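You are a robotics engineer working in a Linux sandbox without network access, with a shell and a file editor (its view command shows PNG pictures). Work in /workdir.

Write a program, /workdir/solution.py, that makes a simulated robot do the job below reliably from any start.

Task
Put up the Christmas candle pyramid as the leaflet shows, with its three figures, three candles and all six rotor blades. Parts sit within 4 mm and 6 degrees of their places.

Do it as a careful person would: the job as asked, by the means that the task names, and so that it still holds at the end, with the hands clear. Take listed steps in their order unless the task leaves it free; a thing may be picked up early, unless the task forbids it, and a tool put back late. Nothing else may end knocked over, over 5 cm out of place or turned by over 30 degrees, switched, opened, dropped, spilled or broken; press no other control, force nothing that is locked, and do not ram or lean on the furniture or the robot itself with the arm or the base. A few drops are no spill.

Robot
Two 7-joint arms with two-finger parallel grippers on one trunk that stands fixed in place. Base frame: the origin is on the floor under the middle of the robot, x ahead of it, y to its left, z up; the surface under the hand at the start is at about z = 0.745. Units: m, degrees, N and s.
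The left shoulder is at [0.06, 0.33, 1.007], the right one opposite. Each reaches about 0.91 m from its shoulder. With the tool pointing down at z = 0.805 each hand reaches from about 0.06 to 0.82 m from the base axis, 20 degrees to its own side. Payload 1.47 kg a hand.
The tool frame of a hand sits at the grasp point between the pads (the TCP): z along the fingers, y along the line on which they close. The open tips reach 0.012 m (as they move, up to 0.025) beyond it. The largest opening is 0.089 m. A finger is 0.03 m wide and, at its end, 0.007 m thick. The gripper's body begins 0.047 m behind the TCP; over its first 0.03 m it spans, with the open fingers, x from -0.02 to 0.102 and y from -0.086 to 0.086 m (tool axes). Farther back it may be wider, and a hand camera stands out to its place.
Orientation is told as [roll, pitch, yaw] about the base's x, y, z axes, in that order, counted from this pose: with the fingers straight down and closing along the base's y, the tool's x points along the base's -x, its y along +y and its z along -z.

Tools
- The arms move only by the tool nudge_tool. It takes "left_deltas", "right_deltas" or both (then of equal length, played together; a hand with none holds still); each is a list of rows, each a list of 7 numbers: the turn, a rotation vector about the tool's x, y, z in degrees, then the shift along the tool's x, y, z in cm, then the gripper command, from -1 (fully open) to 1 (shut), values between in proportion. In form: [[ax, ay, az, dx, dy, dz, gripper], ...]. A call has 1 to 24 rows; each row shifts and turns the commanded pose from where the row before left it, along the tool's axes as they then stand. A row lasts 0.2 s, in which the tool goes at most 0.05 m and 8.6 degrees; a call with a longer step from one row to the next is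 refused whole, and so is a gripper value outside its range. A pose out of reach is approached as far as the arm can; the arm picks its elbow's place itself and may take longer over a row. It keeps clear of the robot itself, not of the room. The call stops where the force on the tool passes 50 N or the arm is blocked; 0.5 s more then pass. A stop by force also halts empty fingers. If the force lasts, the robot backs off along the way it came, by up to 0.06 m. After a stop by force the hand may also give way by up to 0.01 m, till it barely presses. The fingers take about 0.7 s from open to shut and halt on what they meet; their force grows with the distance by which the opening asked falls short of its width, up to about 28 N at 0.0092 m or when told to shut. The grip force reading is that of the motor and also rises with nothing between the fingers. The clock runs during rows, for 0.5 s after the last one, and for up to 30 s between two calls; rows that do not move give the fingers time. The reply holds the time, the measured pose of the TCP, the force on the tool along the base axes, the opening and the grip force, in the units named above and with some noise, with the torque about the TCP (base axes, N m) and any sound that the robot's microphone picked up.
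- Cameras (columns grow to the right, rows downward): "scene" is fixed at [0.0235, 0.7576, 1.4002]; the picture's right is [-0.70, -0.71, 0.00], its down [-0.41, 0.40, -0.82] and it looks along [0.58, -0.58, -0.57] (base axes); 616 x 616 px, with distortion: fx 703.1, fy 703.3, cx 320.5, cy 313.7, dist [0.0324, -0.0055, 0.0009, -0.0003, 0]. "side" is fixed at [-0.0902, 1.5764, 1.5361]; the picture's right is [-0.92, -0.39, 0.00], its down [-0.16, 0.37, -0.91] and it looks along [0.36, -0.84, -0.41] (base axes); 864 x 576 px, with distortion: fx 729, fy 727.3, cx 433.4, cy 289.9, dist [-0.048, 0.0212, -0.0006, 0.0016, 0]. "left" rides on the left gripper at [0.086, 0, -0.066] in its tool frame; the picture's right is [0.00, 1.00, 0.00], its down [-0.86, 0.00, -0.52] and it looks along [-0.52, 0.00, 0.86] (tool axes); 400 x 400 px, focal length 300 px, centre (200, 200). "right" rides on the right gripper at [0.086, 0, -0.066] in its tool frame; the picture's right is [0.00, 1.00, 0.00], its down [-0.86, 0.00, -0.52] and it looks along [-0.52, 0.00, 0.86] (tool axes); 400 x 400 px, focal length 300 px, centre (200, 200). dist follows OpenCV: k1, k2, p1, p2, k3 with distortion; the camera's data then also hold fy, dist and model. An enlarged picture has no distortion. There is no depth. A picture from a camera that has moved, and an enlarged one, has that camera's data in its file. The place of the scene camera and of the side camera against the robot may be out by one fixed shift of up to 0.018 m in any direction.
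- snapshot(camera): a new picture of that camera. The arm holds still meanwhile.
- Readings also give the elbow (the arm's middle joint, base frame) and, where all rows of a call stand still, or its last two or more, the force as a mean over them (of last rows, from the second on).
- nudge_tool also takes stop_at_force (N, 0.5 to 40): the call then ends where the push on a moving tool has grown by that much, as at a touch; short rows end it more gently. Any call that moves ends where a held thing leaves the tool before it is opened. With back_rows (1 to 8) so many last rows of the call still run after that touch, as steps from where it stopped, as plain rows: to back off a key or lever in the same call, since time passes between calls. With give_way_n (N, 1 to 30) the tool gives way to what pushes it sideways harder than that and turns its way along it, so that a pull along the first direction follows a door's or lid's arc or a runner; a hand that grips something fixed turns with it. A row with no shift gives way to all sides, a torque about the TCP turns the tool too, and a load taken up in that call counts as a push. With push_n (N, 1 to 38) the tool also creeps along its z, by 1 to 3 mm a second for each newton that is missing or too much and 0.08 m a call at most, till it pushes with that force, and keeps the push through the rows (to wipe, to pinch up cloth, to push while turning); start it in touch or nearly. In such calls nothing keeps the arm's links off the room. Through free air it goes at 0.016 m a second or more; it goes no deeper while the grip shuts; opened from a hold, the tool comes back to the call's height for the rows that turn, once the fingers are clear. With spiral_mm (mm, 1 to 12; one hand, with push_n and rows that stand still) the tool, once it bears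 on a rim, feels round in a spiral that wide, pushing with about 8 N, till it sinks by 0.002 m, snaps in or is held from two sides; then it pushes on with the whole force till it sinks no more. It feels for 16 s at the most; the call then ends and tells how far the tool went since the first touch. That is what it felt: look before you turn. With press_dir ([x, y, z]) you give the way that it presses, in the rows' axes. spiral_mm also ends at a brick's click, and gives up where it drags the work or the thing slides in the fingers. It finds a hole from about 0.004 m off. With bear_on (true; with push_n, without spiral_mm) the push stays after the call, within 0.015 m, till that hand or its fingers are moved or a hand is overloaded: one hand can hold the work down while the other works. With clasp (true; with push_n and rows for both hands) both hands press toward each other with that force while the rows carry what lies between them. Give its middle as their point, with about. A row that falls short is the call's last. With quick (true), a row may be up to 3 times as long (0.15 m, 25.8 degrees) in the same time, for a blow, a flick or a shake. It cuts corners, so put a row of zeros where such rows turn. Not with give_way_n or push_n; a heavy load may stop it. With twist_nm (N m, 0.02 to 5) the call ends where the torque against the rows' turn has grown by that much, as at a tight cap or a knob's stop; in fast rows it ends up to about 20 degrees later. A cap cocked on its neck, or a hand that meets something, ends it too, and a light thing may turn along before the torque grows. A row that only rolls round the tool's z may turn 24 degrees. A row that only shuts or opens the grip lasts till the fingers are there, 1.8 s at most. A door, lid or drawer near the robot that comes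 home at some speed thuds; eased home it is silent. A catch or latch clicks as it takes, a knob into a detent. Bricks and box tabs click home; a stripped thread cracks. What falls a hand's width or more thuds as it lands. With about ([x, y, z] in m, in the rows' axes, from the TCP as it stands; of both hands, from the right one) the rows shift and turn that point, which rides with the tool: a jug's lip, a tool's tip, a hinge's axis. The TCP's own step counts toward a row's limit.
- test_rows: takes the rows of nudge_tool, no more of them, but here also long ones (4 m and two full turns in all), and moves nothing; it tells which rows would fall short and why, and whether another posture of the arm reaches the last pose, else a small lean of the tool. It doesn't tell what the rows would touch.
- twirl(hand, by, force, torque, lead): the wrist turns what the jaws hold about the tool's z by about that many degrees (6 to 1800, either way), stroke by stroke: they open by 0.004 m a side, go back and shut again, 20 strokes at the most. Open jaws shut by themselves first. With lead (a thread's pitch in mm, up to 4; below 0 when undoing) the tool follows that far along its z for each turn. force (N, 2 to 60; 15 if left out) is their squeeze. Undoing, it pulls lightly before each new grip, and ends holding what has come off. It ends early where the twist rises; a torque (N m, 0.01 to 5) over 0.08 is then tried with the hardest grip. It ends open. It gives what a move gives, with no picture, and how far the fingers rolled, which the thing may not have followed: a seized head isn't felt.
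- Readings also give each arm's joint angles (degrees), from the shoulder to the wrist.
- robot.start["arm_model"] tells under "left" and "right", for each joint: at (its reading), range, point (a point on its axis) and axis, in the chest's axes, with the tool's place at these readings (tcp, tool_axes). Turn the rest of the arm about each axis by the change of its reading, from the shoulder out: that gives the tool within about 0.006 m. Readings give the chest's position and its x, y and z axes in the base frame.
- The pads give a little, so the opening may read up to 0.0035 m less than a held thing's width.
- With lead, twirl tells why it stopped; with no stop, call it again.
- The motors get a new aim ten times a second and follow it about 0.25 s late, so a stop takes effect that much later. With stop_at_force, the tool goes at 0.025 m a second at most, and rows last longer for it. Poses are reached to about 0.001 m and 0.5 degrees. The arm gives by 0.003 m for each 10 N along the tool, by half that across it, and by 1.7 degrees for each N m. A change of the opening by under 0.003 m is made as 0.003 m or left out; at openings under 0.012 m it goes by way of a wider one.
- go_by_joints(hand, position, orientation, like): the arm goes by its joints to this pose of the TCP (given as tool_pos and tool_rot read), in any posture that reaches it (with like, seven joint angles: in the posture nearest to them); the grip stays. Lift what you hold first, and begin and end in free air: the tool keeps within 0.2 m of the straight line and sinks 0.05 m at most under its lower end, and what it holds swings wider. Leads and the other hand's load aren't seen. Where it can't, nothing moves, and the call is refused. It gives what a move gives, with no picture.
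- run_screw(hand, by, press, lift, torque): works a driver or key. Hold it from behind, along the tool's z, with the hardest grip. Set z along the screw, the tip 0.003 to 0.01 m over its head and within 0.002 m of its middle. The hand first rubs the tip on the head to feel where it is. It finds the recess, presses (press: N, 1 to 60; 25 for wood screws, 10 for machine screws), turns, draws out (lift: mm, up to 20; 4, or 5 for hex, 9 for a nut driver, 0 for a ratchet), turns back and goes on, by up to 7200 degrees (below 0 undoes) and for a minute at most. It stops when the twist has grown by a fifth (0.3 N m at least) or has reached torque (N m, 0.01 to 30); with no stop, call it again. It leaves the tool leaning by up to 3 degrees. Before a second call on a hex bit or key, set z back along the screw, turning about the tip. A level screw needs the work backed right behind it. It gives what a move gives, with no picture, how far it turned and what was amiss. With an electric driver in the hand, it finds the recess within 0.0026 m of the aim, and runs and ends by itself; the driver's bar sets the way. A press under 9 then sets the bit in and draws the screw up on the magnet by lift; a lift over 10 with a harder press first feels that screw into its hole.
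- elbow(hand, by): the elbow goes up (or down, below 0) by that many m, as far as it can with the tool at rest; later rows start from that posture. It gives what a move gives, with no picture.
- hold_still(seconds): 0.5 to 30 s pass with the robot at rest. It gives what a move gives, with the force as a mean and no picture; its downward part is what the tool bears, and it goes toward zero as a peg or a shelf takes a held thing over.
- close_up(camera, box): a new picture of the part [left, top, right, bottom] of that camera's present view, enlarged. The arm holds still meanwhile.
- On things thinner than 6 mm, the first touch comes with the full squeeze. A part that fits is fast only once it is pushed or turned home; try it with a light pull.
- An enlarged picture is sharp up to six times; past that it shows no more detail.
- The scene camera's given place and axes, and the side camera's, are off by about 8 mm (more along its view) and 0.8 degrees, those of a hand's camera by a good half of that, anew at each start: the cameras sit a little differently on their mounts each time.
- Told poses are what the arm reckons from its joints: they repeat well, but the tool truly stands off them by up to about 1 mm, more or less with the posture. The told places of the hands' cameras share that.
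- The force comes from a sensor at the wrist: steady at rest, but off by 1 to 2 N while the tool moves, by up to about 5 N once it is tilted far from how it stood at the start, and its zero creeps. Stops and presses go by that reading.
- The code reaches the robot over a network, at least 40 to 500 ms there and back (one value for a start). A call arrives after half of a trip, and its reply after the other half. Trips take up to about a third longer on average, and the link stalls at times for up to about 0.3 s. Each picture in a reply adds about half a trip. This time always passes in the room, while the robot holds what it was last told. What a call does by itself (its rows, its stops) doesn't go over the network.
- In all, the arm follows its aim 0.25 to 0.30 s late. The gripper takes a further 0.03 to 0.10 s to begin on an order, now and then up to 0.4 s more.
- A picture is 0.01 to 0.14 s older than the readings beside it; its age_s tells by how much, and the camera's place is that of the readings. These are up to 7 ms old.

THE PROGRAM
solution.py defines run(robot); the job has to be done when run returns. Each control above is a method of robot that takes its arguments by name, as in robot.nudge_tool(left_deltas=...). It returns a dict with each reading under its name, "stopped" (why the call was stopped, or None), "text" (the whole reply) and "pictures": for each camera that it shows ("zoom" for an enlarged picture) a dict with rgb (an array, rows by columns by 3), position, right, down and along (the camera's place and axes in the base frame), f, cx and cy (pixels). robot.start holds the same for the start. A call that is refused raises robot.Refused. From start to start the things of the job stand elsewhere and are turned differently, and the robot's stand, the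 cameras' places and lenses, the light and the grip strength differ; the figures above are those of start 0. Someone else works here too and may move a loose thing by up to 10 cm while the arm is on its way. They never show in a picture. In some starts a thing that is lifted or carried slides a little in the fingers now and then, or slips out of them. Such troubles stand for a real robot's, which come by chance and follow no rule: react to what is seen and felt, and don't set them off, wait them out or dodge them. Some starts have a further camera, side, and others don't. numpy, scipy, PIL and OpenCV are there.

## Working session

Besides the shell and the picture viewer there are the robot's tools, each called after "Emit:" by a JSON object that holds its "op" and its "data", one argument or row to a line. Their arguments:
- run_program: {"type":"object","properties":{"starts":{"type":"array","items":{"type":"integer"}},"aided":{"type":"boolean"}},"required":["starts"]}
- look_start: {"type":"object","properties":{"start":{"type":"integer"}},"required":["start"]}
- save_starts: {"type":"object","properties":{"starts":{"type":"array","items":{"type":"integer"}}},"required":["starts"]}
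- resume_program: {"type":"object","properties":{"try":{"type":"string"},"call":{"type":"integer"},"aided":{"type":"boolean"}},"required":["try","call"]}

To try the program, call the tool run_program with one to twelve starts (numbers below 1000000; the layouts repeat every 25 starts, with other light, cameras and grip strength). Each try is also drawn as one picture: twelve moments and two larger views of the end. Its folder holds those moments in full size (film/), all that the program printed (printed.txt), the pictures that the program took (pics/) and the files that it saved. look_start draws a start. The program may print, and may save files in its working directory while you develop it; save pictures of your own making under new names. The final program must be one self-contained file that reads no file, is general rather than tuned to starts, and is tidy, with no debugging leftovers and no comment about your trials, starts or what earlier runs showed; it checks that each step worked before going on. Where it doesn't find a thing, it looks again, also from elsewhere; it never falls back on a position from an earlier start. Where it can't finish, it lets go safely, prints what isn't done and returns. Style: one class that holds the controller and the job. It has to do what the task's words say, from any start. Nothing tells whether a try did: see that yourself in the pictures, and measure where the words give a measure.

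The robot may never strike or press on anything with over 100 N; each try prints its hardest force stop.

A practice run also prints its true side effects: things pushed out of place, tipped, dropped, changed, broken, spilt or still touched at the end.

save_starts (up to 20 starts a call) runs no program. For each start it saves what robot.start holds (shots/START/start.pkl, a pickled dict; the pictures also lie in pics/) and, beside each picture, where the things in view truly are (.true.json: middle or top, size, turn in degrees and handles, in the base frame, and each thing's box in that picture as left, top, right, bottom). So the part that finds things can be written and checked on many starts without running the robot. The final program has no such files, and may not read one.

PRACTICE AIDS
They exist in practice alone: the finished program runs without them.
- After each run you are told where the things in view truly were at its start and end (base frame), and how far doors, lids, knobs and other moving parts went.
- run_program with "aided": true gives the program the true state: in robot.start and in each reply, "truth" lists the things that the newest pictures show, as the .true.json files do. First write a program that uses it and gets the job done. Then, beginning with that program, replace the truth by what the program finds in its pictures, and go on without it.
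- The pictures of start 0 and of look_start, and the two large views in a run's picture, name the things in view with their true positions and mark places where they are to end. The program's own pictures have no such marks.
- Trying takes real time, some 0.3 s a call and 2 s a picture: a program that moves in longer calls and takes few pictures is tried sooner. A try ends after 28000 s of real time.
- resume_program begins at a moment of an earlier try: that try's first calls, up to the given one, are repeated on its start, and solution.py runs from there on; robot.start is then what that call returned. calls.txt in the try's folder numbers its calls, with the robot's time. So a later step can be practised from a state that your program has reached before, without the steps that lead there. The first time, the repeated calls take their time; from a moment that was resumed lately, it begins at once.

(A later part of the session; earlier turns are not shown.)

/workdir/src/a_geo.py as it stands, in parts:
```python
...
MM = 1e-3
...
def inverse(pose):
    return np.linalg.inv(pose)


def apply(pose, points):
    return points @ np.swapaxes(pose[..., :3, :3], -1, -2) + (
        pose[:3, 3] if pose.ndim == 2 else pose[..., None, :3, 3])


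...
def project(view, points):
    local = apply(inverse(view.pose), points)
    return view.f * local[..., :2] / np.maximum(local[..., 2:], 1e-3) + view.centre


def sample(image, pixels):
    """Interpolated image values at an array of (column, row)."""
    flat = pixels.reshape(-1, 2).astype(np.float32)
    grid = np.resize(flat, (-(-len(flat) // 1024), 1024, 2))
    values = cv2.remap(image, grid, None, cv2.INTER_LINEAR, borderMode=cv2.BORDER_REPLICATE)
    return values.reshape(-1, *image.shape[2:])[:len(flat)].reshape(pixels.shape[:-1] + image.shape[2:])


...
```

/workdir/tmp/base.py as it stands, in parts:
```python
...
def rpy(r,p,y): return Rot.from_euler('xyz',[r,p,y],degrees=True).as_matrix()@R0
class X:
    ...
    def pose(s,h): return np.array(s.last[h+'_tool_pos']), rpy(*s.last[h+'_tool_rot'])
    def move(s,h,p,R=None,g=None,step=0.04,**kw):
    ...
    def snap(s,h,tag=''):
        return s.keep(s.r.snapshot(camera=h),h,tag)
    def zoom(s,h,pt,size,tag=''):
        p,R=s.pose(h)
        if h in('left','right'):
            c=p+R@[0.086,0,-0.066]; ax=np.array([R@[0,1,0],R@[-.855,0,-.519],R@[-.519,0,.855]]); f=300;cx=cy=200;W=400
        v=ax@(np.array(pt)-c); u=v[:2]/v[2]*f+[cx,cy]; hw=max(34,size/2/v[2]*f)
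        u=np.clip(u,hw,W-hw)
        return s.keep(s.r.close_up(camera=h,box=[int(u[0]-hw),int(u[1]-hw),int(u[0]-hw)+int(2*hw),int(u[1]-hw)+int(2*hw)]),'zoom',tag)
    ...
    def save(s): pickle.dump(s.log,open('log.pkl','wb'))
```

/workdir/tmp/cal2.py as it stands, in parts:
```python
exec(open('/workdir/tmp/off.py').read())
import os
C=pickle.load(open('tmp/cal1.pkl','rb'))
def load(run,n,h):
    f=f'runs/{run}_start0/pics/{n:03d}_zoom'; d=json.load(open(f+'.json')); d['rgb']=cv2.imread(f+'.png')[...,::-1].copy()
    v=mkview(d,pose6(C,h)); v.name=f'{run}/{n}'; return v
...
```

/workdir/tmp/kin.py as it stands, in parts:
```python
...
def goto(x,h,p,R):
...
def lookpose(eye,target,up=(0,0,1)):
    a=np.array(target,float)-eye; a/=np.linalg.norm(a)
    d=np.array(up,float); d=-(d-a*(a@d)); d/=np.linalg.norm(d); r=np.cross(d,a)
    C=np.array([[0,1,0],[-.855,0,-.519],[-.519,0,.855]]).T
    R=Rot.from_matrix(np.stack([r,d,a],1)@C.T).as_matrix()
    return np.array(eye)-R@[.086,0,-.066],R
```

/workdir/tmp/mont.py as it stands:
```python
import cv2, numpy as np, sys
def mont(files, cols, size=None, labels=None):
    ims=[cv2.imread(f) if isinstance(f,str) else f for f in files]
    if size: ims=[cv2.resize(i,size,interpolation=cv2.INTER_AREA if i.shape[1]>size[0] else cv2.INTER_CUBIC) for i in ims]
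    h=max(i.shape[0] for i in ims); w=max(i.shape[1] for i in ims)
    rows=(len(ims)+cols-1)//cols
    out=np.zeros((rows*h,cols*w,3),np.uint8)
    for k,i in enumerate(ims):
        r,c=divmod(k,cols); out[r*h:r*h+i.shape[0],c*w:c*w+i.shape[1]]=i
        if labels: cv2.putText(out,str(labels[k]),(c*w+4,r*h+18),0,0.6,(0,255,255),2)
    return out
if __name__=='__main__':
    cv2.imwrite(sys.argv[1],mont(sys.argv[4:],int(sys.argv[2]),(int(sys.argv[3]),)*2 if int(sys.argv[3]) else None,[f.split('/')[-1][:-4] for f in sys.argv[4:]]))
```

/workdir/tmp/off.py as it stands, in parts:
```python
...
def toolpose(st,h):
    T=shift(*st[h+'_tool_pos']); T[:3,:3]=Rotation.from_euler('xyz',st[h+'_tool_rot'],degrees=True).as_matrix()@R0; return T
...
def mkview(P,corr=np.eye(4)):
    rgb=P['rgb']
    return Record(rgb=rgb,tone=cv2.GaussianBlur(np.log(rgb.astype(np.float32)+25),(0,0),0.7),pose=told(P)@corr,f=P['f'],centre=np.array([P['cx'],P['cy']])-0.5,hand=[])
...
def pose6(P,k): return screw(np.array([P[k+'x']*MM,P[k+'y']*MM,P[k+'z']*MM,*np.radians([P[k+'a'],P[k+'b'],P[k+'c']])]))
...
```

View /workdir/tmp/a.png

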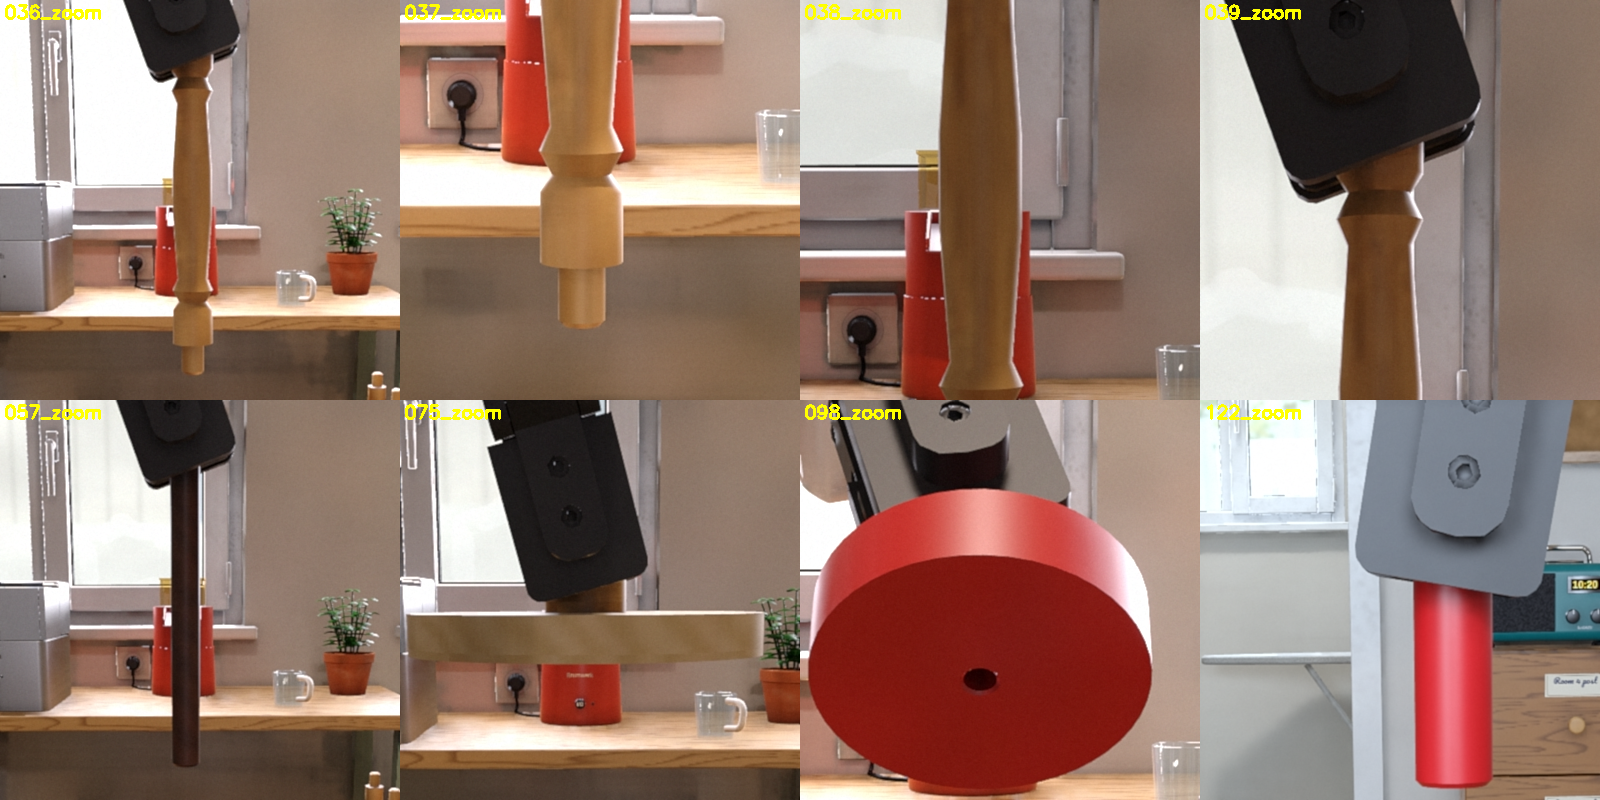

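View /workdir/tmp/b.png

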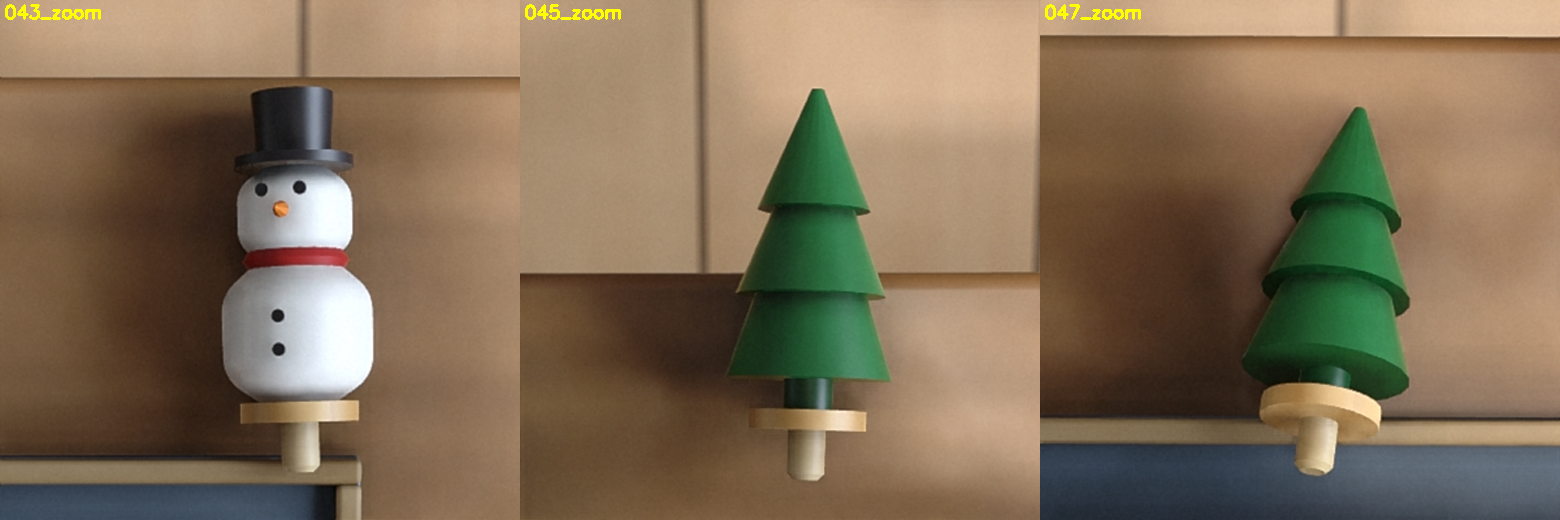

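```bash
cd /workdir; cat > tmp/e5.py <<'EOF'
def tilt(az,pitch):
    return Rot.from_euler('z',az,degrees=True).as_matrix()@Rot.from_euler('y',-pitch,degrees=True).as_matrix()@rpy(0,0,180)
def run(robot):
  x=X(robot)
  try:
    print(robot.start['arm_model'])
    goto(x,'right',[0.42,-0.3,1.05],rpy(0,0,-90))
    goto(x,'left',[0.45,0.25,1.05],rpy(0,0,90))
    goto(x,'left',[0.5,0.25,1.0],tilt(0,0))
    goto(x,'right',[0.5,-0.35,1.0],tilt(0,30))
    W=np.array([.5,.25,1.07])
    p,R=lookpose(np.array([.5,-.2,1.07]),W)
    goto(x,'right',p,tilt(60,50)); x.move('right',p,R,g=-1)
    for az in (0,90):
        goto(x,'left',[0.5,0.25,.95],tilt(az,0))
        for g in (-1,.7):
            x.move('left',x.pose('left')[0],g=g)
            x.zoom('right',W,.34 if g<0 else .26,(az,g))
    goto(x,'left',[0.5,0.25,.95],tilt(0,30))
    x.snap('right')
    # small corrections
    p,R=x.pose('left')
    for d in ([.0003,0,0],[0,.0003,0],[-.001,0,0],[0,0,-.01],[0,0,-.01],[0,0,.05],[.0002,.0002,0]):
        p=x.pose('left')[0]+d; x.move('left',p,R)
    r=robot.hold_still(seconds=1); print(r['text'])
  finally:
    x.save()
EOF
cat tmp/base.py tmp/kin.py tmp/e5.py > solution.py
```

```text
(no output)
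```

Emit:
{"op": "run_program", "data": {
  "starts": [0],
  "aided": true
}}

```text
start 0: the program ran to its end; ended at 37 s after 26 calls; force stops 0; side effects: none; picture: runs/011_start0/film.png
truly, at the start (base frame, m): pyramid plinth middle [0.703, 0.133, 0.76], turned 0.0 degrees; turntable middle [0.616, 0.346, 0.768], turned -89.0 degrees; wooden snowman middle [0.438, -0.006, 0.756], turned 93.0 degrees; wooden fir middle [0.408, -0.131, 0.756], turned 89.0 degrees; wooden fir middle [0.444, -0.197, 0.757], turned 88.0 degrees; slim red candle middle [0.624, 0.014, 0.772], turned -27.0 degrees; turned pillar middle [0.707, 0.509, 0.815], turned -89.0 degrees; slim red candle middle [0.528, -0.03, 0.778], turned 7.0 degrees; turned pillar middle [0.708, 0.449, 0.815], turned -89.0 degrees; slim red candle middle [0.682, -0.113, 0.778], turned -160.0 degrees; turned pillar middle [0.708, 0.389, 0.815], turned -89.0 degrees; pyramid shaft middle [0.709, 0.329, 0.812], turned -89.0 degrees; three-armed yoke middle [0.562, 0.465, 0.755], turned -89.0 degrees; rotor hub middle [0.521, 0.337, 0.774], turned -89.0 degrees; rotor blade middle [0.734, -0.044, 0.755], turned 36.0 degrees; rotor blade middle [0.755, -0.207, 0.755], turned -9.0 degrees
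truly, at the end (base frame, m): pyramid plinth middle [0.703, 0.133, 0.76], turned 0.0 degrees; turntable middle [0.616, 0.346, 0.768], turned -89.0 degrees; wooden snowman middle [0.438, -0.006, 0.756], turned 93.0 degrees; wooden fir middle [0.408, -0.131, 0.756], turned 89.0 degrees; wooden fir middle [0.444, -0.197, 0.757], turned 88.0 degrees; slim red candle middle [0.624, 0.014, 0.772], turned -27.0 degrees; turned pillar middle [0.707, 0.509, 0.815], turned -89.0 degrees; slim red candle middle [0.528, -0.03, 0.778], turned 7.0 degrees; turned pillar middle [0.708, 0.449, 0.815], turned -89.0 degrees; slim red candle middle [0.682, -0.113, 0.778], turned -160.0 degrees; turned pillar middle [0.708, 0.389, 0.815], turned -89.0 degrees; pyramid shaft middle [0.709, 0.329, 0.812], turned -89.0 degrees; three-armed yoke middle [0.562, 0.465, 0.755], turned -89.0 degrees; rotor hub middle [0.521, 0.337, 0.774], turned -89.0 degrees; rotor blade middle [0.734, -0.044, 0.755], turned 36.0 degrees; rotor blade middle [0.755, -0.207, 0.755], turned -9.0 degrees
r [-0.1  0.1 -0.8] [0.  0.2 0. ] dt 1.0 None fk [-0.1 -0.2  0.2]
move left [0.4999 0.2501 0.9492] err [0.2 0.2 0.6] [-0.  -0.1  0. ] None [4.1, -3.1, 6.0, 123.3, 0.4, 59.8, 9.9]
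move left [0.5001 0.2503 0.9498] err [0.  0.  0.1] [0. 0. 0.] None [4.1, -3.1, 6.0, 123.3, 0.4, 59.9, 9.9]
goto left [0.5  0.25 0.95] ikerr 0.0000 [  9.  -3.   1. 123.   0.  60. 100.] [1.9, -3.3, 8.2, 123.6, 0.7, 59.4, 99.9] err [ 0.1  0.4 -0.4] [-0.2 -0.2  0.2] dt 2.8 None fk [ 0.2 -0.5  0.5]
move left [0.5001 0.2504 0.9496] err [0.1 0.  0. ] [-0.  -0.  -0.1] None [1.9, -3.3, 8.2, 123.6, 0.7, 59.5, 99.8]
move left [0.5002 0.2504 0.9496] err [0. 0. 0.] [0. 0. 0.] None [1.9, -3.3, 8.2, 123.6, 0.7, 59.4, 99.8]
goto left [0.5  0.25 0.95] ikerr 0.0000 [ 11. -19.  -1. 151. -17.  19.  25.] [11.0, -18.8, -0.4, 151.0, -17.0, 18.9, 25.1] err [ 0.   0.1 -0.3] [-0.  -0.1 -0.1] dt 2.6 None fk [-0.2 -0.5  0. ]
move left [0.5003 0.2501 0.9497] err [-0.3 -0.2  0.2] [0.  0.  0.1] None [11.0, -18.9, -0.4, 151.0, -16.9, 18.9, 25.2]
move left [0.5    0.2502 0.9499] err [ 0.5  0.3 -0.1] [0.  0.  0.1] None [11.0, -18.7, -0.6, 150.9, -16.9, 18.8, 25.0]
move left [0.4995 0.2505 0.9498] err [-0.5 -0.2  0.2] [0.  0.  0.1] None [11.0, -19.0, -0.5, 151.2, -16.9, 18.9, 25.1]
move left [0.499  0.2503 0.94  ] err [ 1.2 -0.4  0.6] [ 0.   0.1 -0.4] None [10.7, -17.6, -0.5, 151.6, -17.3, 17.1, 25.0]
move left [0.5002 0.2499 0.9306] err [-1.5 -0.3 -0.1] [0.  0.1 0.2] None [9.4, -16.5, 0.6, 152.5, -18.9, 15.2, 27.1]
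move left [0.4987 0.2496 0.9805] err [ 0.6  0.9 -1.5] [-0.  -0.1  0.1] None [12.3, -22.2, -1.0, 148.6, -14.6, 24.6, 22.9]
move left [0.4995 0.2507 0.979 ] err [-0.1 -0.3  0.4] [-0.  -0.1  0.1] None [12.3, -22.2, -1.1, 148.6, -14.6, 24.6, 22.9]
t: 37.2
left_tool_pos: [0.4994, 0.2504, 0.9793]
left_tool_rot: [0.0, 30.2, 180.0]
left_ft_force: [0.1, 0.4, 0.0]
left_mean force: [0.06, 0.25, 0.06]
left_moment: [-0.05, 0.01, -0.02]
left_finger_gap: 0.0136
left_gripper_force: 0.0
left_joint angles: [12.3, -22.2, -1.1, 148.6, -14.6, 24.6, 22.9]
left_elbow: [0.0001, 0.344, 1.298]
right_tool_pos: [0.4998, -0.099, 1.0304]
right_tool_rot: [179.5, 58.8, 89.4]
right_ft_force: [0.5, 0.1, 0.3]
right_mean force: [0.48, 0.2, 0.34]
right_moment: [-0.01, -0.03, 0.02]
right_finger_gap: 0.0888
right_gripper_force: 0.0
right_joint angles: [12.4, 30.0, -15.4, 126.3, 107.5, 125.2, -149.8]
right_elbow: [0.2492, -0.303, 1.2359]
chest position: [-0.0001, -0.0002, 1.0071]
chest axes: [[1.0, 0.0, 0.0], [0.0, 1.0, 0.0], [0.0, 0.0, 1.0]]
```

```bash
cd /workdir; head -c 3500 runs/011_start0/printed.txt | head -5; cat > tmp/h1.py <<'EOF'
exec(open('/workdir/tmp/off.py').read())
C=pickle.load(open('tmp/cal1.pkl','rb'))
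L=pickle.load(open('runs/011_start0/log.pkl','rb'))
ims=[]
for d in L[:4]:
    v=mkview(d,pose6(C,'right')); T=toolpose(d['state'],'left')
    a=np.arange(-130,130,.4)*MM; z=np.arange(-290,30,.4)*MM
    A,Z=np.meshgrid(a,z)
    P=np.stack([A,0*A,Z] if d['tag'][0]==0 else [0*A,A,Z],-1)
    im=sample(v.rgb,project(v,apply(T,P.reshape(-1,3)))).reshape(*A.shape,3)[...,::-1].copy()
    for k in range(-120,121,20):
        cv2.line(im,(int((k+130)/.4),0),(int((k+130)/.4),800),(0,255,0) if k else (0,0,255),1); cv2.putText(im,str(k),(int((k+130)/.4),790),0,.45,(0,255,255),1)
    for k in range(-280,21,20):
        cv2.line(im,(0,int((k+290)/.4)),(650,int((k+290)/.4)),(0,255,0) if k else (0,0,255),1); cv2.putText(im,str(k),(0,int((k+290)/.4)),0,.45,(0,255,255),1)
    ims.append(im); print(apply(inverse(T),v.pose[:3,3]))
cv2.imwrite('tmp/a.png',mont([ims[0],ims[2],ims[3]],3))
EOF
python3 tmp/h1.py
```

```text
{'left': {'at': [55.5, -26.22, -40.89, 128.51, -17.67, 72.66, -156.95], 'range': [[-175.0, 175.0], [-116.0, 118.0], [-175.0, 175.0], [-3.0, 181.0], [-175.0, 175.0], [-95.0, 178.0], [-175.0, 175.0]], 'point': [[0.06, 0.33, 0.0], [0.06, 0.33, 0.0], [-0.0133, 0.4367, 0.2628], [0.0351, 0.4268, 0.2804], [0.3654, 0.3117, 0.2491], [0.3654, 0.3117, 0.2491], [0.4355, 0.282, 0.1522]], 'axis': [[0.0, 0.0, -1.0], [0.8241, 0.5664, 0.0], [0.2503, -0.3642, -0.8971], [0.2904, 0.9121, -0.2892], [-0.8785, 0.374, 0.2972], [0.3918, 0.92, 0.0006], [-0.001, -0.0002, 1.0]], 'slides': [False, False, False, False, False, False, False], 'tcp': [0.4356, 0.282, 0.0024], 'tool_axes': [[-1.0, 0.0003, -0.001], [0.0003, 1.0, 0.0002], [0.001, 0.0002, -1.0]]}, 'right': {'at': [29.36, 2.18, 5.38, 110.09, -0.21, 67.66, -145.12], 'range': [[-175.0, 175.0], [-116.0, 118.0], [-175.0, 175.0], [-3.0, 181.0], [-175.0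, 175.0], [-95.0, 178.0], [-175.0, 175.0]], 'point': [[0.06, -0.33, 0.0], [0.06, -0.33, 0.0], [0.0697, -0.3245, 0.2928], [0.1128, -0.2946, 0.2908], [0.3973, -0.0971, 0.2327], [0.3973, -0.0971, 0.2327], [0.4598, -0.0537, 0.1358]], 'axis': [[0.0, 0.0, 1.0], [-0.4903, 0.8716, 0.0], [0.0332, 0.0187, 0.9993], [-0.5698, 0.8218, 0.0036], [0.7597, 0.5284, -0.3789], [-0.571, 0.821, 0.0001], [0.0009, 0.0008, -1.0]], 'slides': [False, False, False, False, False, False, False], 'tcp': [0.46, -0.0535, -0.014], 'tool_axes': [[-1.0, 0.0011, -0.0009], [0.0011, 1.0, 0.0008], [0.0009, 0.0008, -1.0]]}}
goto right [ 0.42 -0.3   1.05] ikerr 0.0000 [  5. -23.   0. 126.   0.  77. -85.] [6.5, -23.1, -1.5, 125.9, -0.5, 77.2, -84.7] err [-0.5 -0.4 -0.1] [ 0.   0.  -0.1] dt 2.1 None fk [-0.3 -0.1  0.1]
goto left [0.45 0.25 1.05] ikerr 0.0000 [ 11. -16.   0. 120.   0.  76. -79.] [11.7, -15.5, -0.2, 119.3, 0.1, 76.4, -78.6] err [ 0.2 -0.1 -0.1] [-0.1  0.2 -0.1] dt 2.5 None fk [0.2 0.  0.1]
goto left [0.5  0.25 1.  ] ikerr 0.0000 [ 10.  -5.   0. 117.   0.  68.  10.] [4.1, -5.3, 6.0, 117.3, 0.7, 68.1, 9.9] err [ 0.3 -0.2 -0.1] [-0.   0.1  0.1] dt 2.6 None fk [-0.3 -0.5  0.2]
goto right [ 0.5  -0.35  1.  ] ikerr 0.0000 [ -3. -26.   0. 148.   3.  28.  -5.] [-2.8, -25.6, -0.2, 147.9, 3.2, 28.0, -5.3] err [-0.4 -0.1 -0.1] [ 0.17  0.2  -0.1 ] dt 2.5 None fk [-0.3 -0.3 -0.2]
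[-0.00391171  0.46326755 -0.11924045]
[-0.00391136  0.46326755 -0.11904045]
[-0.46377427 -0.00420019 -0.11774432]
[-0.46377427 -0.00420019 -0.11774432]
```

View /workdir/tmp/a.png

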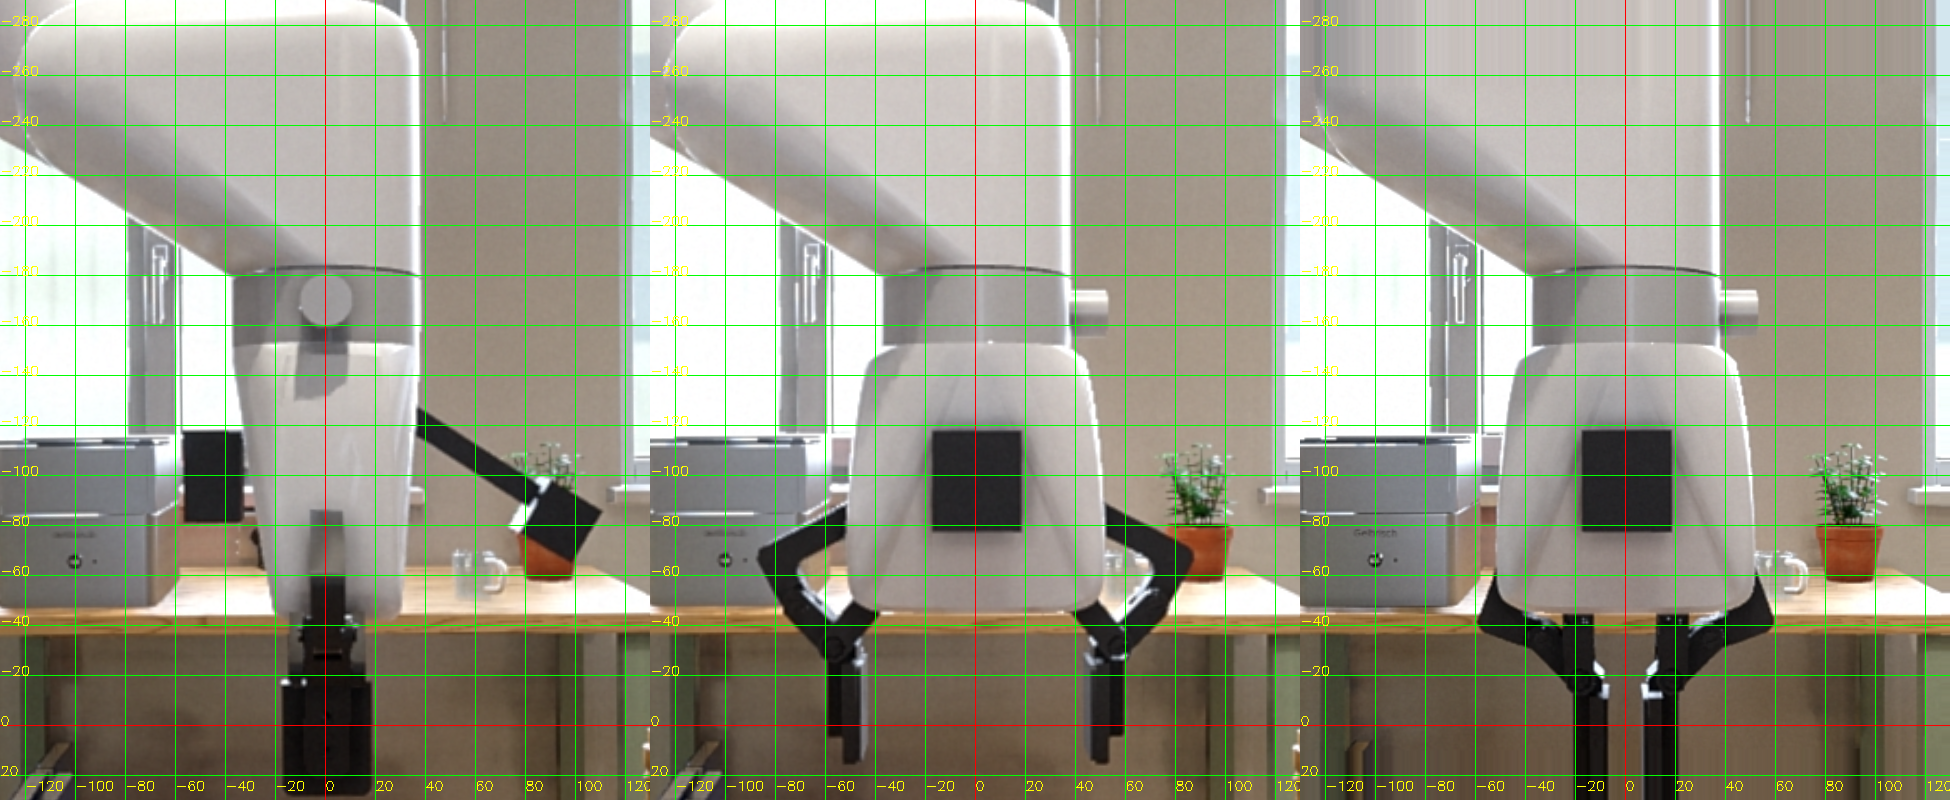

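```bash
cd /workdir; cat > tmp/e6.py <<'EOF'
def tilt(az,pitch):
    return Rot.from_euler('z',az,degrees=True).as_matrix()@Rot.from_euler('y',-pitch,degrees=True).as_matrix()@rpy(0,0,180)
def run(robot):
  x=X(robot); h='left'
  goto(x,'right',[0.42,-0.3,1.05],rpy(0,0,-90))
  goto(x,'left',[0.45,0.25,1.05],rpy(0,0,90))
  goto(x,'left',[0.5,0.25,1.0],tilt(0,0))
  for P,R in (([.72,.13,.93],tilt(-15,25)),([0.5,0.25,.95],tilt(0,30))):
    goto(x,h,P,R); c=np.array(P,float)
    def step(d,n=1,z=0,**kw):
        nonlocal c
        d=np.array(d)*1e-3; c=c+d*n; t=x.last['t']
        x.last=robot.nudge_tool(left_deltas=[[0,0,0,*(100*R.T@d),-1]]*n+[[0,0,0,0,0,0,-1]]*z,**kw)
        p,Q=x.pose(h); print(d*1e3,n,z,kw,((p-c)*1e3).round(1),np.degrees(Rot.from_matrix(Q@R.T).as_rotvec()).round(1),x.last[h+'_joint angles'],x.last[h+'_ft_force'],round(x.last['t']-t,1))
    step([0,0,0]); step([0,0,0],5)
    for i in range(8): step([0,0,-1])
    for i in range(3): step([0,0,-1],10)
    step([0,0,0],10)
    for i in range(4): step([.3,0,0])
    for i in range(4): step([-.3,0,0])
    step([0,0,30]); step([0,0,0]); step([0,0,-1],10,stop_at_force=5); step([0,0,-1],10,stop_at_force=5);step([0,0,-5],2,3)
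EOF
cat tmp/base.py tmp/kin.py tmp/e6.py > solution.py
```

```text
(no output)
```

Emit:
{"op": "run_program", "data": {
  "starts": [0],
  "aided": true
}}

```text
start 0: the program ran to its end; ended at 85 s after 59 calls; force stops 0; side effects: none; picture: runs/012_start0/film.png
truly, at the start (base frame, m): pyramid plinth middle [0.703, 0.133, 0.76], turned 0.0 degrees; turntable middle [0.616, 0.346, 0.768], turned -89.0 degrees; wooden snowman middle [0.438, -0.006, 0.756], turned 93.0 degrees; wooden fir middle [0.408, -0.131, 0.756], turned 89.0 degrees; wooden fir middle [0.444, -0.197, 0.757], turned 88.0 degrees; slim red candle middle [0.624, 0.014, 0.772], turned -27.0 degrees; turned pillar middle [0.707, 0.509, 0.815], turned -89.0 degrees; slim red candle middle [0.528, -0.03, 0.778], turned 7.0 degrees; turned pillar middle [0.708, 0.449, 0.815], turned -89.0 degrees; slim red candle middle [0.682, -0.113, 0.778], turned -160.0 degrees; turned pillar middle [0.708, 0.389, 0.815], turned -89.0 degrees; pyramid shaft middle [0.709, 0.329, 0.812], turned -89.0 degrees; three-armed yoke middle [0.562, 0.465, 0.755], turned -89.0 degrees; rotor hub middle [0.521, 0.337, 0.774], turned -89.0 degrees; rotor blade middle [0.734, -0.044, 0.755], turned 36.0 degrees; rotor blade middle [0.755, -0.207, 0.755], turned -9.0 degrees
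truly, at the end (base frame, m): pyramid plinth middle [0.703, 0.133, 0.76], turned 0.0 degrees; turntable middle [0.616, 0.346, 0.768], turned -89.0 degrees; wooden snowman middle [0.438, -0.006, 0.756], turned 93.0 degrees; wooden fir middle [0.408, -0.131, 0.756], turned 89.0 degrees; wooden fir middle [0.444, -0.197, 0.757], turned 88.0 degrees; slim red candle middle [0.624, 0.014, 0.772], turned -27.0 degrees; turned pillar middle [0.707, 0.509, 0.815], turned -89.0 degrees; slim red candle middle [0.528, -0.03, 0.778], turned 7.0 degrees; turned pillar middle [0.708, 0.449, 0.815], turned -89.0 degrees; slim red candle middle [0.682, -0.113, 0.778], turned -160.0 degrees; turned pillar middle [0.708, 0.389, 0.815], turned -89.0 degrees; pyramid shaft middle [0.709, 0.329, 0.812], turned -89.0 degrees; three-armed yoke middle [0.562, 0.465, 0.755], turned -89.0 degrees; rotor hub middle [0.521, 0.337, 0.774], turned -89.0 degrees; rotor blade middle [0.734, -0.044, 0.755], turned 36.0 degrees; rotor blade middle [0.755, -0.207, 0.755], turned -9.0 degrees
-18.3, 1.2, 151.6, -16.1, 17.6, 24.5] [0.2, -0.1, 0.1] 0.8
[ 0.  0. -1.] 1 0 {} [-0.3  0.1 -0.4] [-0.  -0.2 -0.1] [9.2, -18.1, 1.3, 151.7, -16.2, 17.4, 24.6] [0.1, 0.3, 0.1] 0.9
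[ 0.  0. -1.] 1 0 {} [-0.3  0.1 -0.4] [-0.  -0.2 -0.1] [9.1, -18.0, 1.4, 151.7, -16.3, 17.2, 24.7] [-0.1, 0.1, 0.3] 0.9
[ 0.  0. -1.] 1 0 {} [-0.1  0.  -0.6] [-0.  -0.2 -0.1] [9.0, -17.8, 1.4, 151.8, -16.4, 17.0, 24.8] [0.1, 0.2, 0.1] 0.8
[ 0.  0. -1.] 10 0 {} [-0.2  0.1 -0.6] [-0.  -0.2 -0.1] [8.1, -16.5, 2.0, 152.5, -17.5, 14.9, 25.8] [-0.1, 0.0, 0.2] 2.7
[ 0.  0. -1.] 10 0 {} [ 0.4 -0.1 -0.9] [-0.  -0.2 -0.1] [6.9, -14.9, 2.8, 153.0, -19.0, 12.8, 27.1] [0.2, 0.1, -0.1] 2.7
[ 0.  0. -1.] 10 0 {} [ 0.8 -0.3 -0.9] [-0.  -0.2 -0.1] [5.5, -13.3, 3.8, 153.4, -20.7, 10.7, 28.7] [0.2, 0.1, 0.1] 2.7
[0. 0. 0.] 10 0 {} [ 0.8 -0.4 -0.8] [-0.  -0.2 -0.1] [5.5, -13.4, 3.8, 153.4, -20.7, 10.7, 28.7] [0.3, 0.2, 0.1] 2.7
[0.3 0.  0. ] 1 0 {} [ 0.5 -0.4 -0.8] [-0.  -0.2 -0.1] [5.5, -13.4, 3.8, 153.4, -20.7, 10.7, 28.7] [0.1, 0.3, -0.1] 0.8
[0.3 0.  0. ] 1 0 {} [ 0.9  0.4 -0.6] [-0.  -0.2 -0.1] [5.6, -13.2, 3.6, 153.3, -20.6, 10.7, 28.5] [0.2, 0.2, 0.2] 0.9
[0.3 0.  0. ] 1 0 {} [ 0.7  0.4 -0.6] [-0.  -0.2 -0.1] [5.6, -13.2, 3.7, 153.3, -20.7, 10.7, 28.5] [0.2, 0.3, 0.1] 0.9
[0.3 0.  0. ] 1 0 {} [ 0.4  0.4 -0.5] [-0.  -0.2 -0.1] [5.6, -13.2, 3.7, 153.3, -20.7, 10.7, 28.5] [0.4, -0.1, 0.0] 0.9
[-0.3  0.   0. ] 1 0 {} [ 0.7  0.4 -0.6] [-0.  -0.2 -0.1] [5.6, -13.2, 3.7, 153.3, -20.7, 10.7, 28.5] [0.1, -0.1, -0.2] 0.9
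[-0.3  0.   0. ] 1 0 {} [ 1.   0.4 -0.6] [-0.  -0.2 -0.1] [5.6, -13.2, 3.7, 153.3, -20.7, 10.7, 28.5] [0.1, 0.2, -0.2] 0.9
[-0.3  0.   0. ] 1 0 {} [ 1.3  0.4 -0.5] [-0.  -0.2 -0.1] [5.6, -13.2, 3.7, 153.3, -20.7, 10.7, 28.5] [0.0, 0.2, -0.2] 0.9
[-0.3  0.   0. ] 1 0 {} [ 0.6 -0.3 -1.5] [-0.  -0.2 -0.1] [5.4, -13.2, 3.9, 153.5, -20.9, 10.5, 28.9] [0.1, 0.2, 0.2] 0.9
[ 0.  0. 30.] 1 0 {} [-0.2 -0.2 -1.4] [-0.  -0.2 -0.1] [8.8, -17.8, 1.6, 151.9, -16.3, 16.8, 24.8] [-0.2, 0.2, 0.1] 0.8
[0. 0. 0.] 1 0 {} [ 0.  -0.3 -1.4] [-0.  -0.2 -0.1] [8.8, -17.7, 1.7, 151.8, -16.4, 16.8, 24.8] [0.1, 0.0, -0.2] 0.9
[ 0.  0. -1.] 10 0 {'stop_at_force': 5} [ 0.6 -0.1 -1.8] [-0.  -0.2 -0.1] [7.8, -16.2, 2.2, 152.4, -17.5, 14.6, 25.8] [0.1, 0.1, -0.1] 2.7
[ 0.  0. -1.] 10 0 {'stop_at_force': 5} [ 1.1  0.3 -2. ] [-0.  -0.2 -0.1] [6.6, -14.6, 3.0, 153.0, -19.0, 12.4, 27.1] [0.3, 0.1, -0.1] 2.7
[ 0.  0. -5.] 2 3 {} [ 0.6 -0.2 -1.3] [-0.  -0.2 -0.1] [5.3, -13.3, 4.0, 153.5, -20.7, 10.6, 28.7] [0.2, 0.1, 0.2] 1.7
```

```bash
cd /workdir; cat runs/012_start0/printed.txt | cut -c1-190
```

```text
goto right [ 0.42 -0.3   1.05] ikerr 0.0000 [  5. -23.   0. 126.   0.  77. -85.] [6.5, -23.1, -1.5, 125.9, -0.5, 77.2, -84.7] err [-0.5 -0.4 -0.1] [ 0.   0.  -0.1] dt 2.1 None fk [-0.3 -0.1 
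goto left [0.45 0.25 1.05] ikerr 0.0000 [ 11. -16.   0. 120.   0.  76. -79.] [11.7, -15.5, -0.2, 119.3, 0.1, 76.4, -78.6] err [ 0.2 -0.1 -0.1] [-0.1  0.2 -0.1] dt 2.5 None fk [0.2 0.  0.1]
goto left [0.5  0.25 1.  ] ikerr 0.0000 [ 10.  -5.   0. 117.   0.  68.  10.] [4.1, -5.3, 6.0, 117.3, 0.7, 68.1, 9.9] err [ 0.3 -0.2 -0.1] [-0.   0.1  0.1] dt 2.6 None fk [-0.3 -0.5  0.2]
goto left [0.72 0.13 0.93] ikerr 0.0000 [18. 28. -1. 94. -1. 33.  3.] [17.2, 28.6, -0.2, 93.6, -1.7, 33.2, 3.3] err [-0.1  0.2 -0.7] [0.28 0.34 0.08] dt 1.6 None fk [-0.2 -0.   0.4]
[0. 0. 0.] 1 0 {} [ 0.1  0.  -0.2] [ 0.1 -0.   0. ] [17.2, 28.5, -0.2, 93.9, -1.7, 32.7, 3.3] [-0.1, 0.2, 0.3] 0.9
[0. 0. 0.] 5 0 {} [ 0.   0.  -0.3] [ 0.1 -0.   0. ] [17.2, 28.5, -0.2, 93.9, -1.7, 32.7, 3.3] [0.0, 0.2, 0.1] 1.7
[ 0.  0. -1.] 1 0 {} [ 0.  -0.1 -0.3] [ 0.1 -0.   0. ] [17.2, 28.5, -0.2, 94.0, -1.7, 32.5, 3.3] [0.0, 0.3, -0.1] 0.9
[ 0.  0. -1.] 1 0 {} [-0.1  0.  -0.2] [ 0.1 -0.   0. ] [17.2, 28.6, -0.2, 94.1, -1.7, 32.4, 3.3] [0.2, 0.4, 0.2] 0.8
[ 0.  0. -1.] 1 0 {} [ 0.   0.  -0.4] [ 0.1 -0.   0. ] [17.2, 28.7, -0.2, 94.1, -1.7, 32.2, 3.3] [0.0, 0.2, 0.0] 0.9
[ 0.  0. -1.] 1 0 {} [-0.1  0.   0. ] [ 0.1 -0.   0. ] [17.2, 28.7, -0.2, 94.2, -1.7, 32.2, 3.3] [0.2, 0.0, 0.1] 0.9
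[ 0.  0. -1.] 1 0 {} [-0.2 -0.2 -0.2] [ 0.1 -0.   0. ] [17.2, 28.8, -0.2, 94.2, -1.7, 32.0, 3.3] [0.2, 0.2, 0.2] 0.9
[ 0.  0. -1.] 1 0 {} [-0.2  0.2 -0.4] [ 0.1 -0.   0. ] [17.2, 28.9, -0.2, 94.3, -1.7, 31.9, 3.3] [-0.1, 0.1, 0.2] 0.9
[ 0.  0. -1.] 1 0 {} [-0.1 -0.1  0.2] [ 0.1 -0.   0. ] [17.2, 29.0, -0.2, 94.4, -1.7, 31.8, 3.3] [0.1, 0.2, 0.1] 0.8
[ 0.  0. -1.] 1 0 {} [-0.2 -0.1 -0.2] [ 0.1 -0.   0. ] [17.2, 29.0, -0.2, 94.4, -1.7, 31.6, 3.4] [0.1, 0.2, 0.1] 1.0
[ 0.  0. -1.] 10 0 {} [ 0.1 -0.3 -0.1] [ 0.1 -0.   0. ] [17.2, 29.8, -0.2, 94.9, -1.8, 30.4, 3.4] [0.1, 0.4, 0.4] 2.7
[ 0.  0. -1.] 10 0 {} [ 0.3 -0.4 -0.2] [ 0.1 -0.   0. ] [17.2, 30.6, -0.2, 95.4, -1.8, 29.0, 3.5] [0.0, 0.2, 0.3] 2.7
[ 0.  0. -1.] 10 0 {} [ 0.7 -0.4  0.6] [ 0.1 -0.   0. ] [17.2, 31.4, -0.2, 95.7, -1.8, 27.9, 3.5] [0.1, 0.2, 0.1] 2.6
[0. 0. 0.] 10 0 {} [ 0.8 -0.4  0.7] [ 0.1 -0.   0. ] [17.2, 31.4, -0.2, 95.7, -1.8, 27.9, 3.5] [0.2, 0.0, 0.2] 2.7
[0.3 0.  0. ] 1 0 {} [ 0.5 -0.4  0.7] [ 0.1 -0.   0. ] [17.2, 31.4, -0.2, 95.7, -1.8, 27.9, 3.5] [0.1, 0.1, 0.0] 0.9
[0.3 0.  0. ] 1 0 {} [0.8 0.4 0.8] [ 0.1 -0.   0. ] [17.1, 31.5, -0.2, 95.6, -1.8, 28.0, 3.4] [0.0, 0.3, 0.1] 0.9
[0.3 0.  0. ] 1 0 {} [0.5 0.4 0.7] [ 0.1 -0.   0. ] [17.1, 31.5, -0.2, 95.6, -1.8, 27.9, 3.4] [0.2, 0.1, 0.0] 0.8
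[0.3 0.  0. ] 1 0 {} [ 0.8 -0.5  0.7] [ 0.1 -0.   0. ] [17.2, 31.7, -0.2, 95.3, -1.8, 28.1, 3.5] [-0.1, 0.0, 0.1] 0.9
[-0.3  0.   0. ] 1 0 {} [ 1.2 -0.4  0.9] [ 0.1 -0.   0. ] [17.2, 31.7, -0.2, 95.3, -1.8, 28.1, 3.5] [-0.1, 0.2, -0.1] 0.9
[-0.3  0.   0. ] 1 0 {} [0.8 0.3 1.1] [ 0.1 -0.   0. ] [17.1, 31.5, -0.2, 95.6, -1.8, 27.9, 3.4] [-0.1, 0.1, -0.1] 0.9
[-0.3  0.   0. ] 1 0 {} [1.1 0.3 1. ] [ 0.1 -0.   0. ] [17.1, 31.5, -0.2, 95.6, -1.8, 28.0, 3.4] [0.0, 0.2, 0.1] 0.8
[-0.3  0.   0. ] 1 0 {} [ 0.7 -0.5  0.9] [ 0.1 -0.   0. ] [17.2, 31.4, -0.2, 95.7, -1.8, 27.9, 3.5] [0.4, 0.2, 0.0] 0.9
[ 0.  0. 30.] 1 0 {} [ 0.8 -0.4  0.3] [ 0.1 -0.   0. ] [17.1, 29.2, -0.1, 94.1, -1.8, 31.8, 3.4] [0.1, 0.0, 0.0] 1.7
[0. 0. 0.] 1 0 {} [ 0.8 -0.4  0.3] [ 0.1 -0.   0. ] [17.1, 29.2, -0.1, 94.1, -1.8, 31.8, 3.4] [0.3, 0.1, 0.0] 1.7
[ 0.  0. -1.] 10 0 {'stop_at_force': 5} [ 1.1 -0.4  0.3] [ 0.1 -0.   0. ] [17.1, 30.0, -0.1, 94.6, -1.8, 30.5, 3.5] [0.2, 0.1, 0.3] 2.7
[ 0.  0. -1.] 10 0 {'stop_at_force': 5} [ 0.9 -0.4  0.2] [ 0.1 -0.   0. ] [17.1, 30.7, -0.1, 95.2, -1.9, 29.2, 3.5] [0.1, 0.2, 0.1] 2.6
[ 0.  0. -5.] 2 3 {} [ 1.3 -0.5  1.4] [ 0.1 -0.   0. ] [17.1, 31.5, -0.1, 95.5, -1.9, 28.0, 3.6] [-0.1, 0.2, 0.2] 1.7
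goto left [0.5  0.25 0.95] ikerr 0.0000 [ 11. -19.  -1. 151. -17.  19.  25.] [9.6, -18.9, 1.0, 151.2, -15.7, 18.5, 24.2] err [-0.2  0.1  0.1] [-0.09 -0.3  -0.15] dt 2.0 None fk [ 0.1 -0.1 -0
[0. 0. 0.] 1 0 {} [-0.1  0.1  0.1] [-0.  -0.2 -0.1] [9.7, -18.9, 1.0, 151.1, -15.6, 18.7, 24.1] [0.3, 0.1, 0.0] 0.9
[0. 0. 0.] 5 0 {} [-0.1  0.   0. ] [-0.  -0.2 -0.1] [9.7, -18.9, 1.0, 151.1, -15.6, 18.7, 24.1] [0.2, 0.1, -0.2] 1.6
[ 0.  0. -1.] 1 0 {} [ 0.  -0.1  0.1] [-0.  -0.2 -0.1] [9.6, -18.8, 1.0, 151.2, -15.7, 18.5, 24.2] [0.0, 0.2, 0.1] 0.9
[ 0.  0. -1.] 1 0 {} [-0.1  0.3 -0.1] [-0.  -0.2 -0.1] [9.5, -18.7, 1.1, 151.3, -15.8, 18.2, 24.2] [-0.2, 0.2, -0.3] 0.9
[ 0.  0. -1.] 1 0 {} [-0.3 -0.1 -0.3] [-0.  -0.2 -0.1] [9.4, -18.5, 1.1, 151.4, -15.9, 18.0, 24.3] [0.2, 0.1, -0.2] 0.9
[ 0.  0. -1.] 1 0 {} [-0.2  0.1 -0.4] [-0.  -0.2 -0.1] [9.3, -18.4, 1.2, 151.5, -16.0, 17.8, 24.4] [0.2, 0.2, 0.2] 0.9
[ 0.  0. -1.] 1 0 {} [-0.2  0.1 -0.3] [-0.  -0.2 -0.1] [9.3, -18.3, 1.2, 151.6, -16.1, 17.6, 24.5] [0.2, -0.1, 0.1] 0.8
[ 0.  0. -1.] 1 0 {} [-0.3  0.1 -0.4] [-0.  -0.2 -0.1] [9.2, -18.1, 1.3, 151.7, -16.2, 17.4, 24.6] [0.1, 0.3, 0.1] 0.9
[ 0.  0. -1.] 1 0 {} [-0.3  0.1 -0.4] [-0.  -0.2 -0.1] [9.1, -18.0, 1.4, 151.7, -16.3, 17.2, 24.7] [-0.1, 0.1, 0.3] 0.9
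[ 0.  0. -1.] 1 0 {} [-0.1  0.  -0.6] [-0.  -0.2 -0.1] [9.0, -17.8, 1.4, 151.8, -16.4, 17.0, 24.8] [0.1, 0.2, 0.1] 0.8
[ 0.  0. -1.] 10 0 {} [-0.2  0.1 -0.6] [-0.  -0.2 -0.1] [8.1, -16.5, 2.0, 152.5, -17.5, 14.9, 25.8] [-0.1, 0.0, 0.2] 2.7
[ 0.  0. -1.] 10 0 {} [ 0.4 -0.1 -0.9] [-0.  -0.2 -0.1] [6.9, -14.9, 2.8, 153.0, -19.0, 12.8, 27.1] [0.2, 0.1, -0.1] 2.7
[ 0.  0. -1.] 10 0 {} [ 0.8 -0.3 -0.9] [-0.  -0.2 -0.1] [5.5, -13.3, 3.8, 153.4, -20.7, 10.7, 28.7] [0.2, 0.1, 0.1] 2.7
[0. 0. 0.] 10 0 {} [ 0.8 -0.4 -0.8] [-0.  -0.2 -0.1] [5.5, -13.4, 3.8, 153.4, -20.7, 10.7, 28.7] [0.3, 0.2, 0.1] 2.7
[0.3 0.  0. ] 1 0 {} [ 0.5 -0.4 -0.8] [-0.  -0.2 -0.1] [5.5, -13.4, 3.8, 153.4, -20.7, 10.7, 28.7] [0.1, 0.3, -0.1] 0.8
[0.3 0.  0. ] 1 0 {} [ 0.9  0.4 -0.6] [-0.  -0.2 -0.1] [5.6, -13.2, 3.6, 153.3, -20.6, 10.7, 28.5] [0.2, 0.2, 0.2] 0.9
[0.3 0.  0. ] 1 0 {} [ 0.7  0.4 -0.6] [-0.  -0.2 -0.1] [5.6, -13.2, 3.7, 153.3, -20.7, 10.7, 28.5] [0.2, 0.3, 0.1] 0.9
[0.3 0.  0. ] 1 0 {} [ 0.4  0.4 -0.5] [-0.  -0.2 -0.1] [5.6, -13.2, 3.7, 153.3, -20.7, 10.7, 28.5] [0.4, -0.1, 0.0] 0.9
[-0.3  0.   0. ] 1 0 {} [ 0.7  0.4 -0.6] [-0.  -0.2 -0.1] [5.6, -13.2, 3.7, 153.3, -20.7, 10.7, 28.5] [0.1, -0.1, -0.2] 0.9
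[-0.3  0.   0. ] 1 0 {} [ 1.   0.4 -0.6] [-0.  -0.2 -0.1] [5.6, -13.2, 3.7, 153.3, -20.7, 10.7, 28.5] [0.1, 0.2, -0.2] 0.9
[-0.3  0.   0. ] 1 0 {} [ 1.3  0.4 -0.5] [-0.  -0.2 -0.1] [5.6, -13.2, 3.7, 153.3, -20.7, 10.7, 28.5] [0.0, 0.2, -0.2] 0.9
[-0.3  0.   0. ] 1 0 {} [ 0.6 -0.3 -1.5] [-0.  -0.2 -0.1] [5.4, -13.2, 3.9, 153.5, -20.9, 10.5, 28.9] [0.1, 0.2, 0.2] 0.9
[ 0.  0. 30.] 1 0 {} [-0.2 -0.2 -1.4] [-0.  -0.2 -0.1] [8.8, -17.8, 1.6, 151.9, -16.3, 16.8, 24.8] [-0.2, 0.2, 0.1] 0.8
[0. 0. 0.] 1 0 {} [ 0.  -0.3 -1.4] [-0.  -0.2 -0.1] [8.8, -17.7, 1.7, 151.8, -16.4, 16.8, 24.8] [0.1, 0.0, -0.2] 0.9
[ 0.  0. -1.] 10 0 {'stop_at_force': 5} [ 0.6 -0.1 -1.8] [-0.  -0.2 -0.1] [7.8, -16.2, 2.2, 152.4, -17.5, 14.6, 25.8] [0.1, 0.1, -0.1] 2.7
[ 0.  0. -1.] 10 0 {'stop_at_force': 5} [ 1.1  0.3 -2. ] [-0.  -0.2 -0.1] [6.6, -14.6, 3.0, 153.0, -19.0, 12.4, 27.1] [0.3, 0.1, -0.1] 2.7
[ 0.  0. -5.] 2 3 {} [ 0.6 -0.2 -1.3] [-0.  -0.2 -0.1] [5.3, -13.3, 4.0, 153.5, -20.7, 10.6, 28.7] [0.2, 0.1, 0.2] 1.7
```

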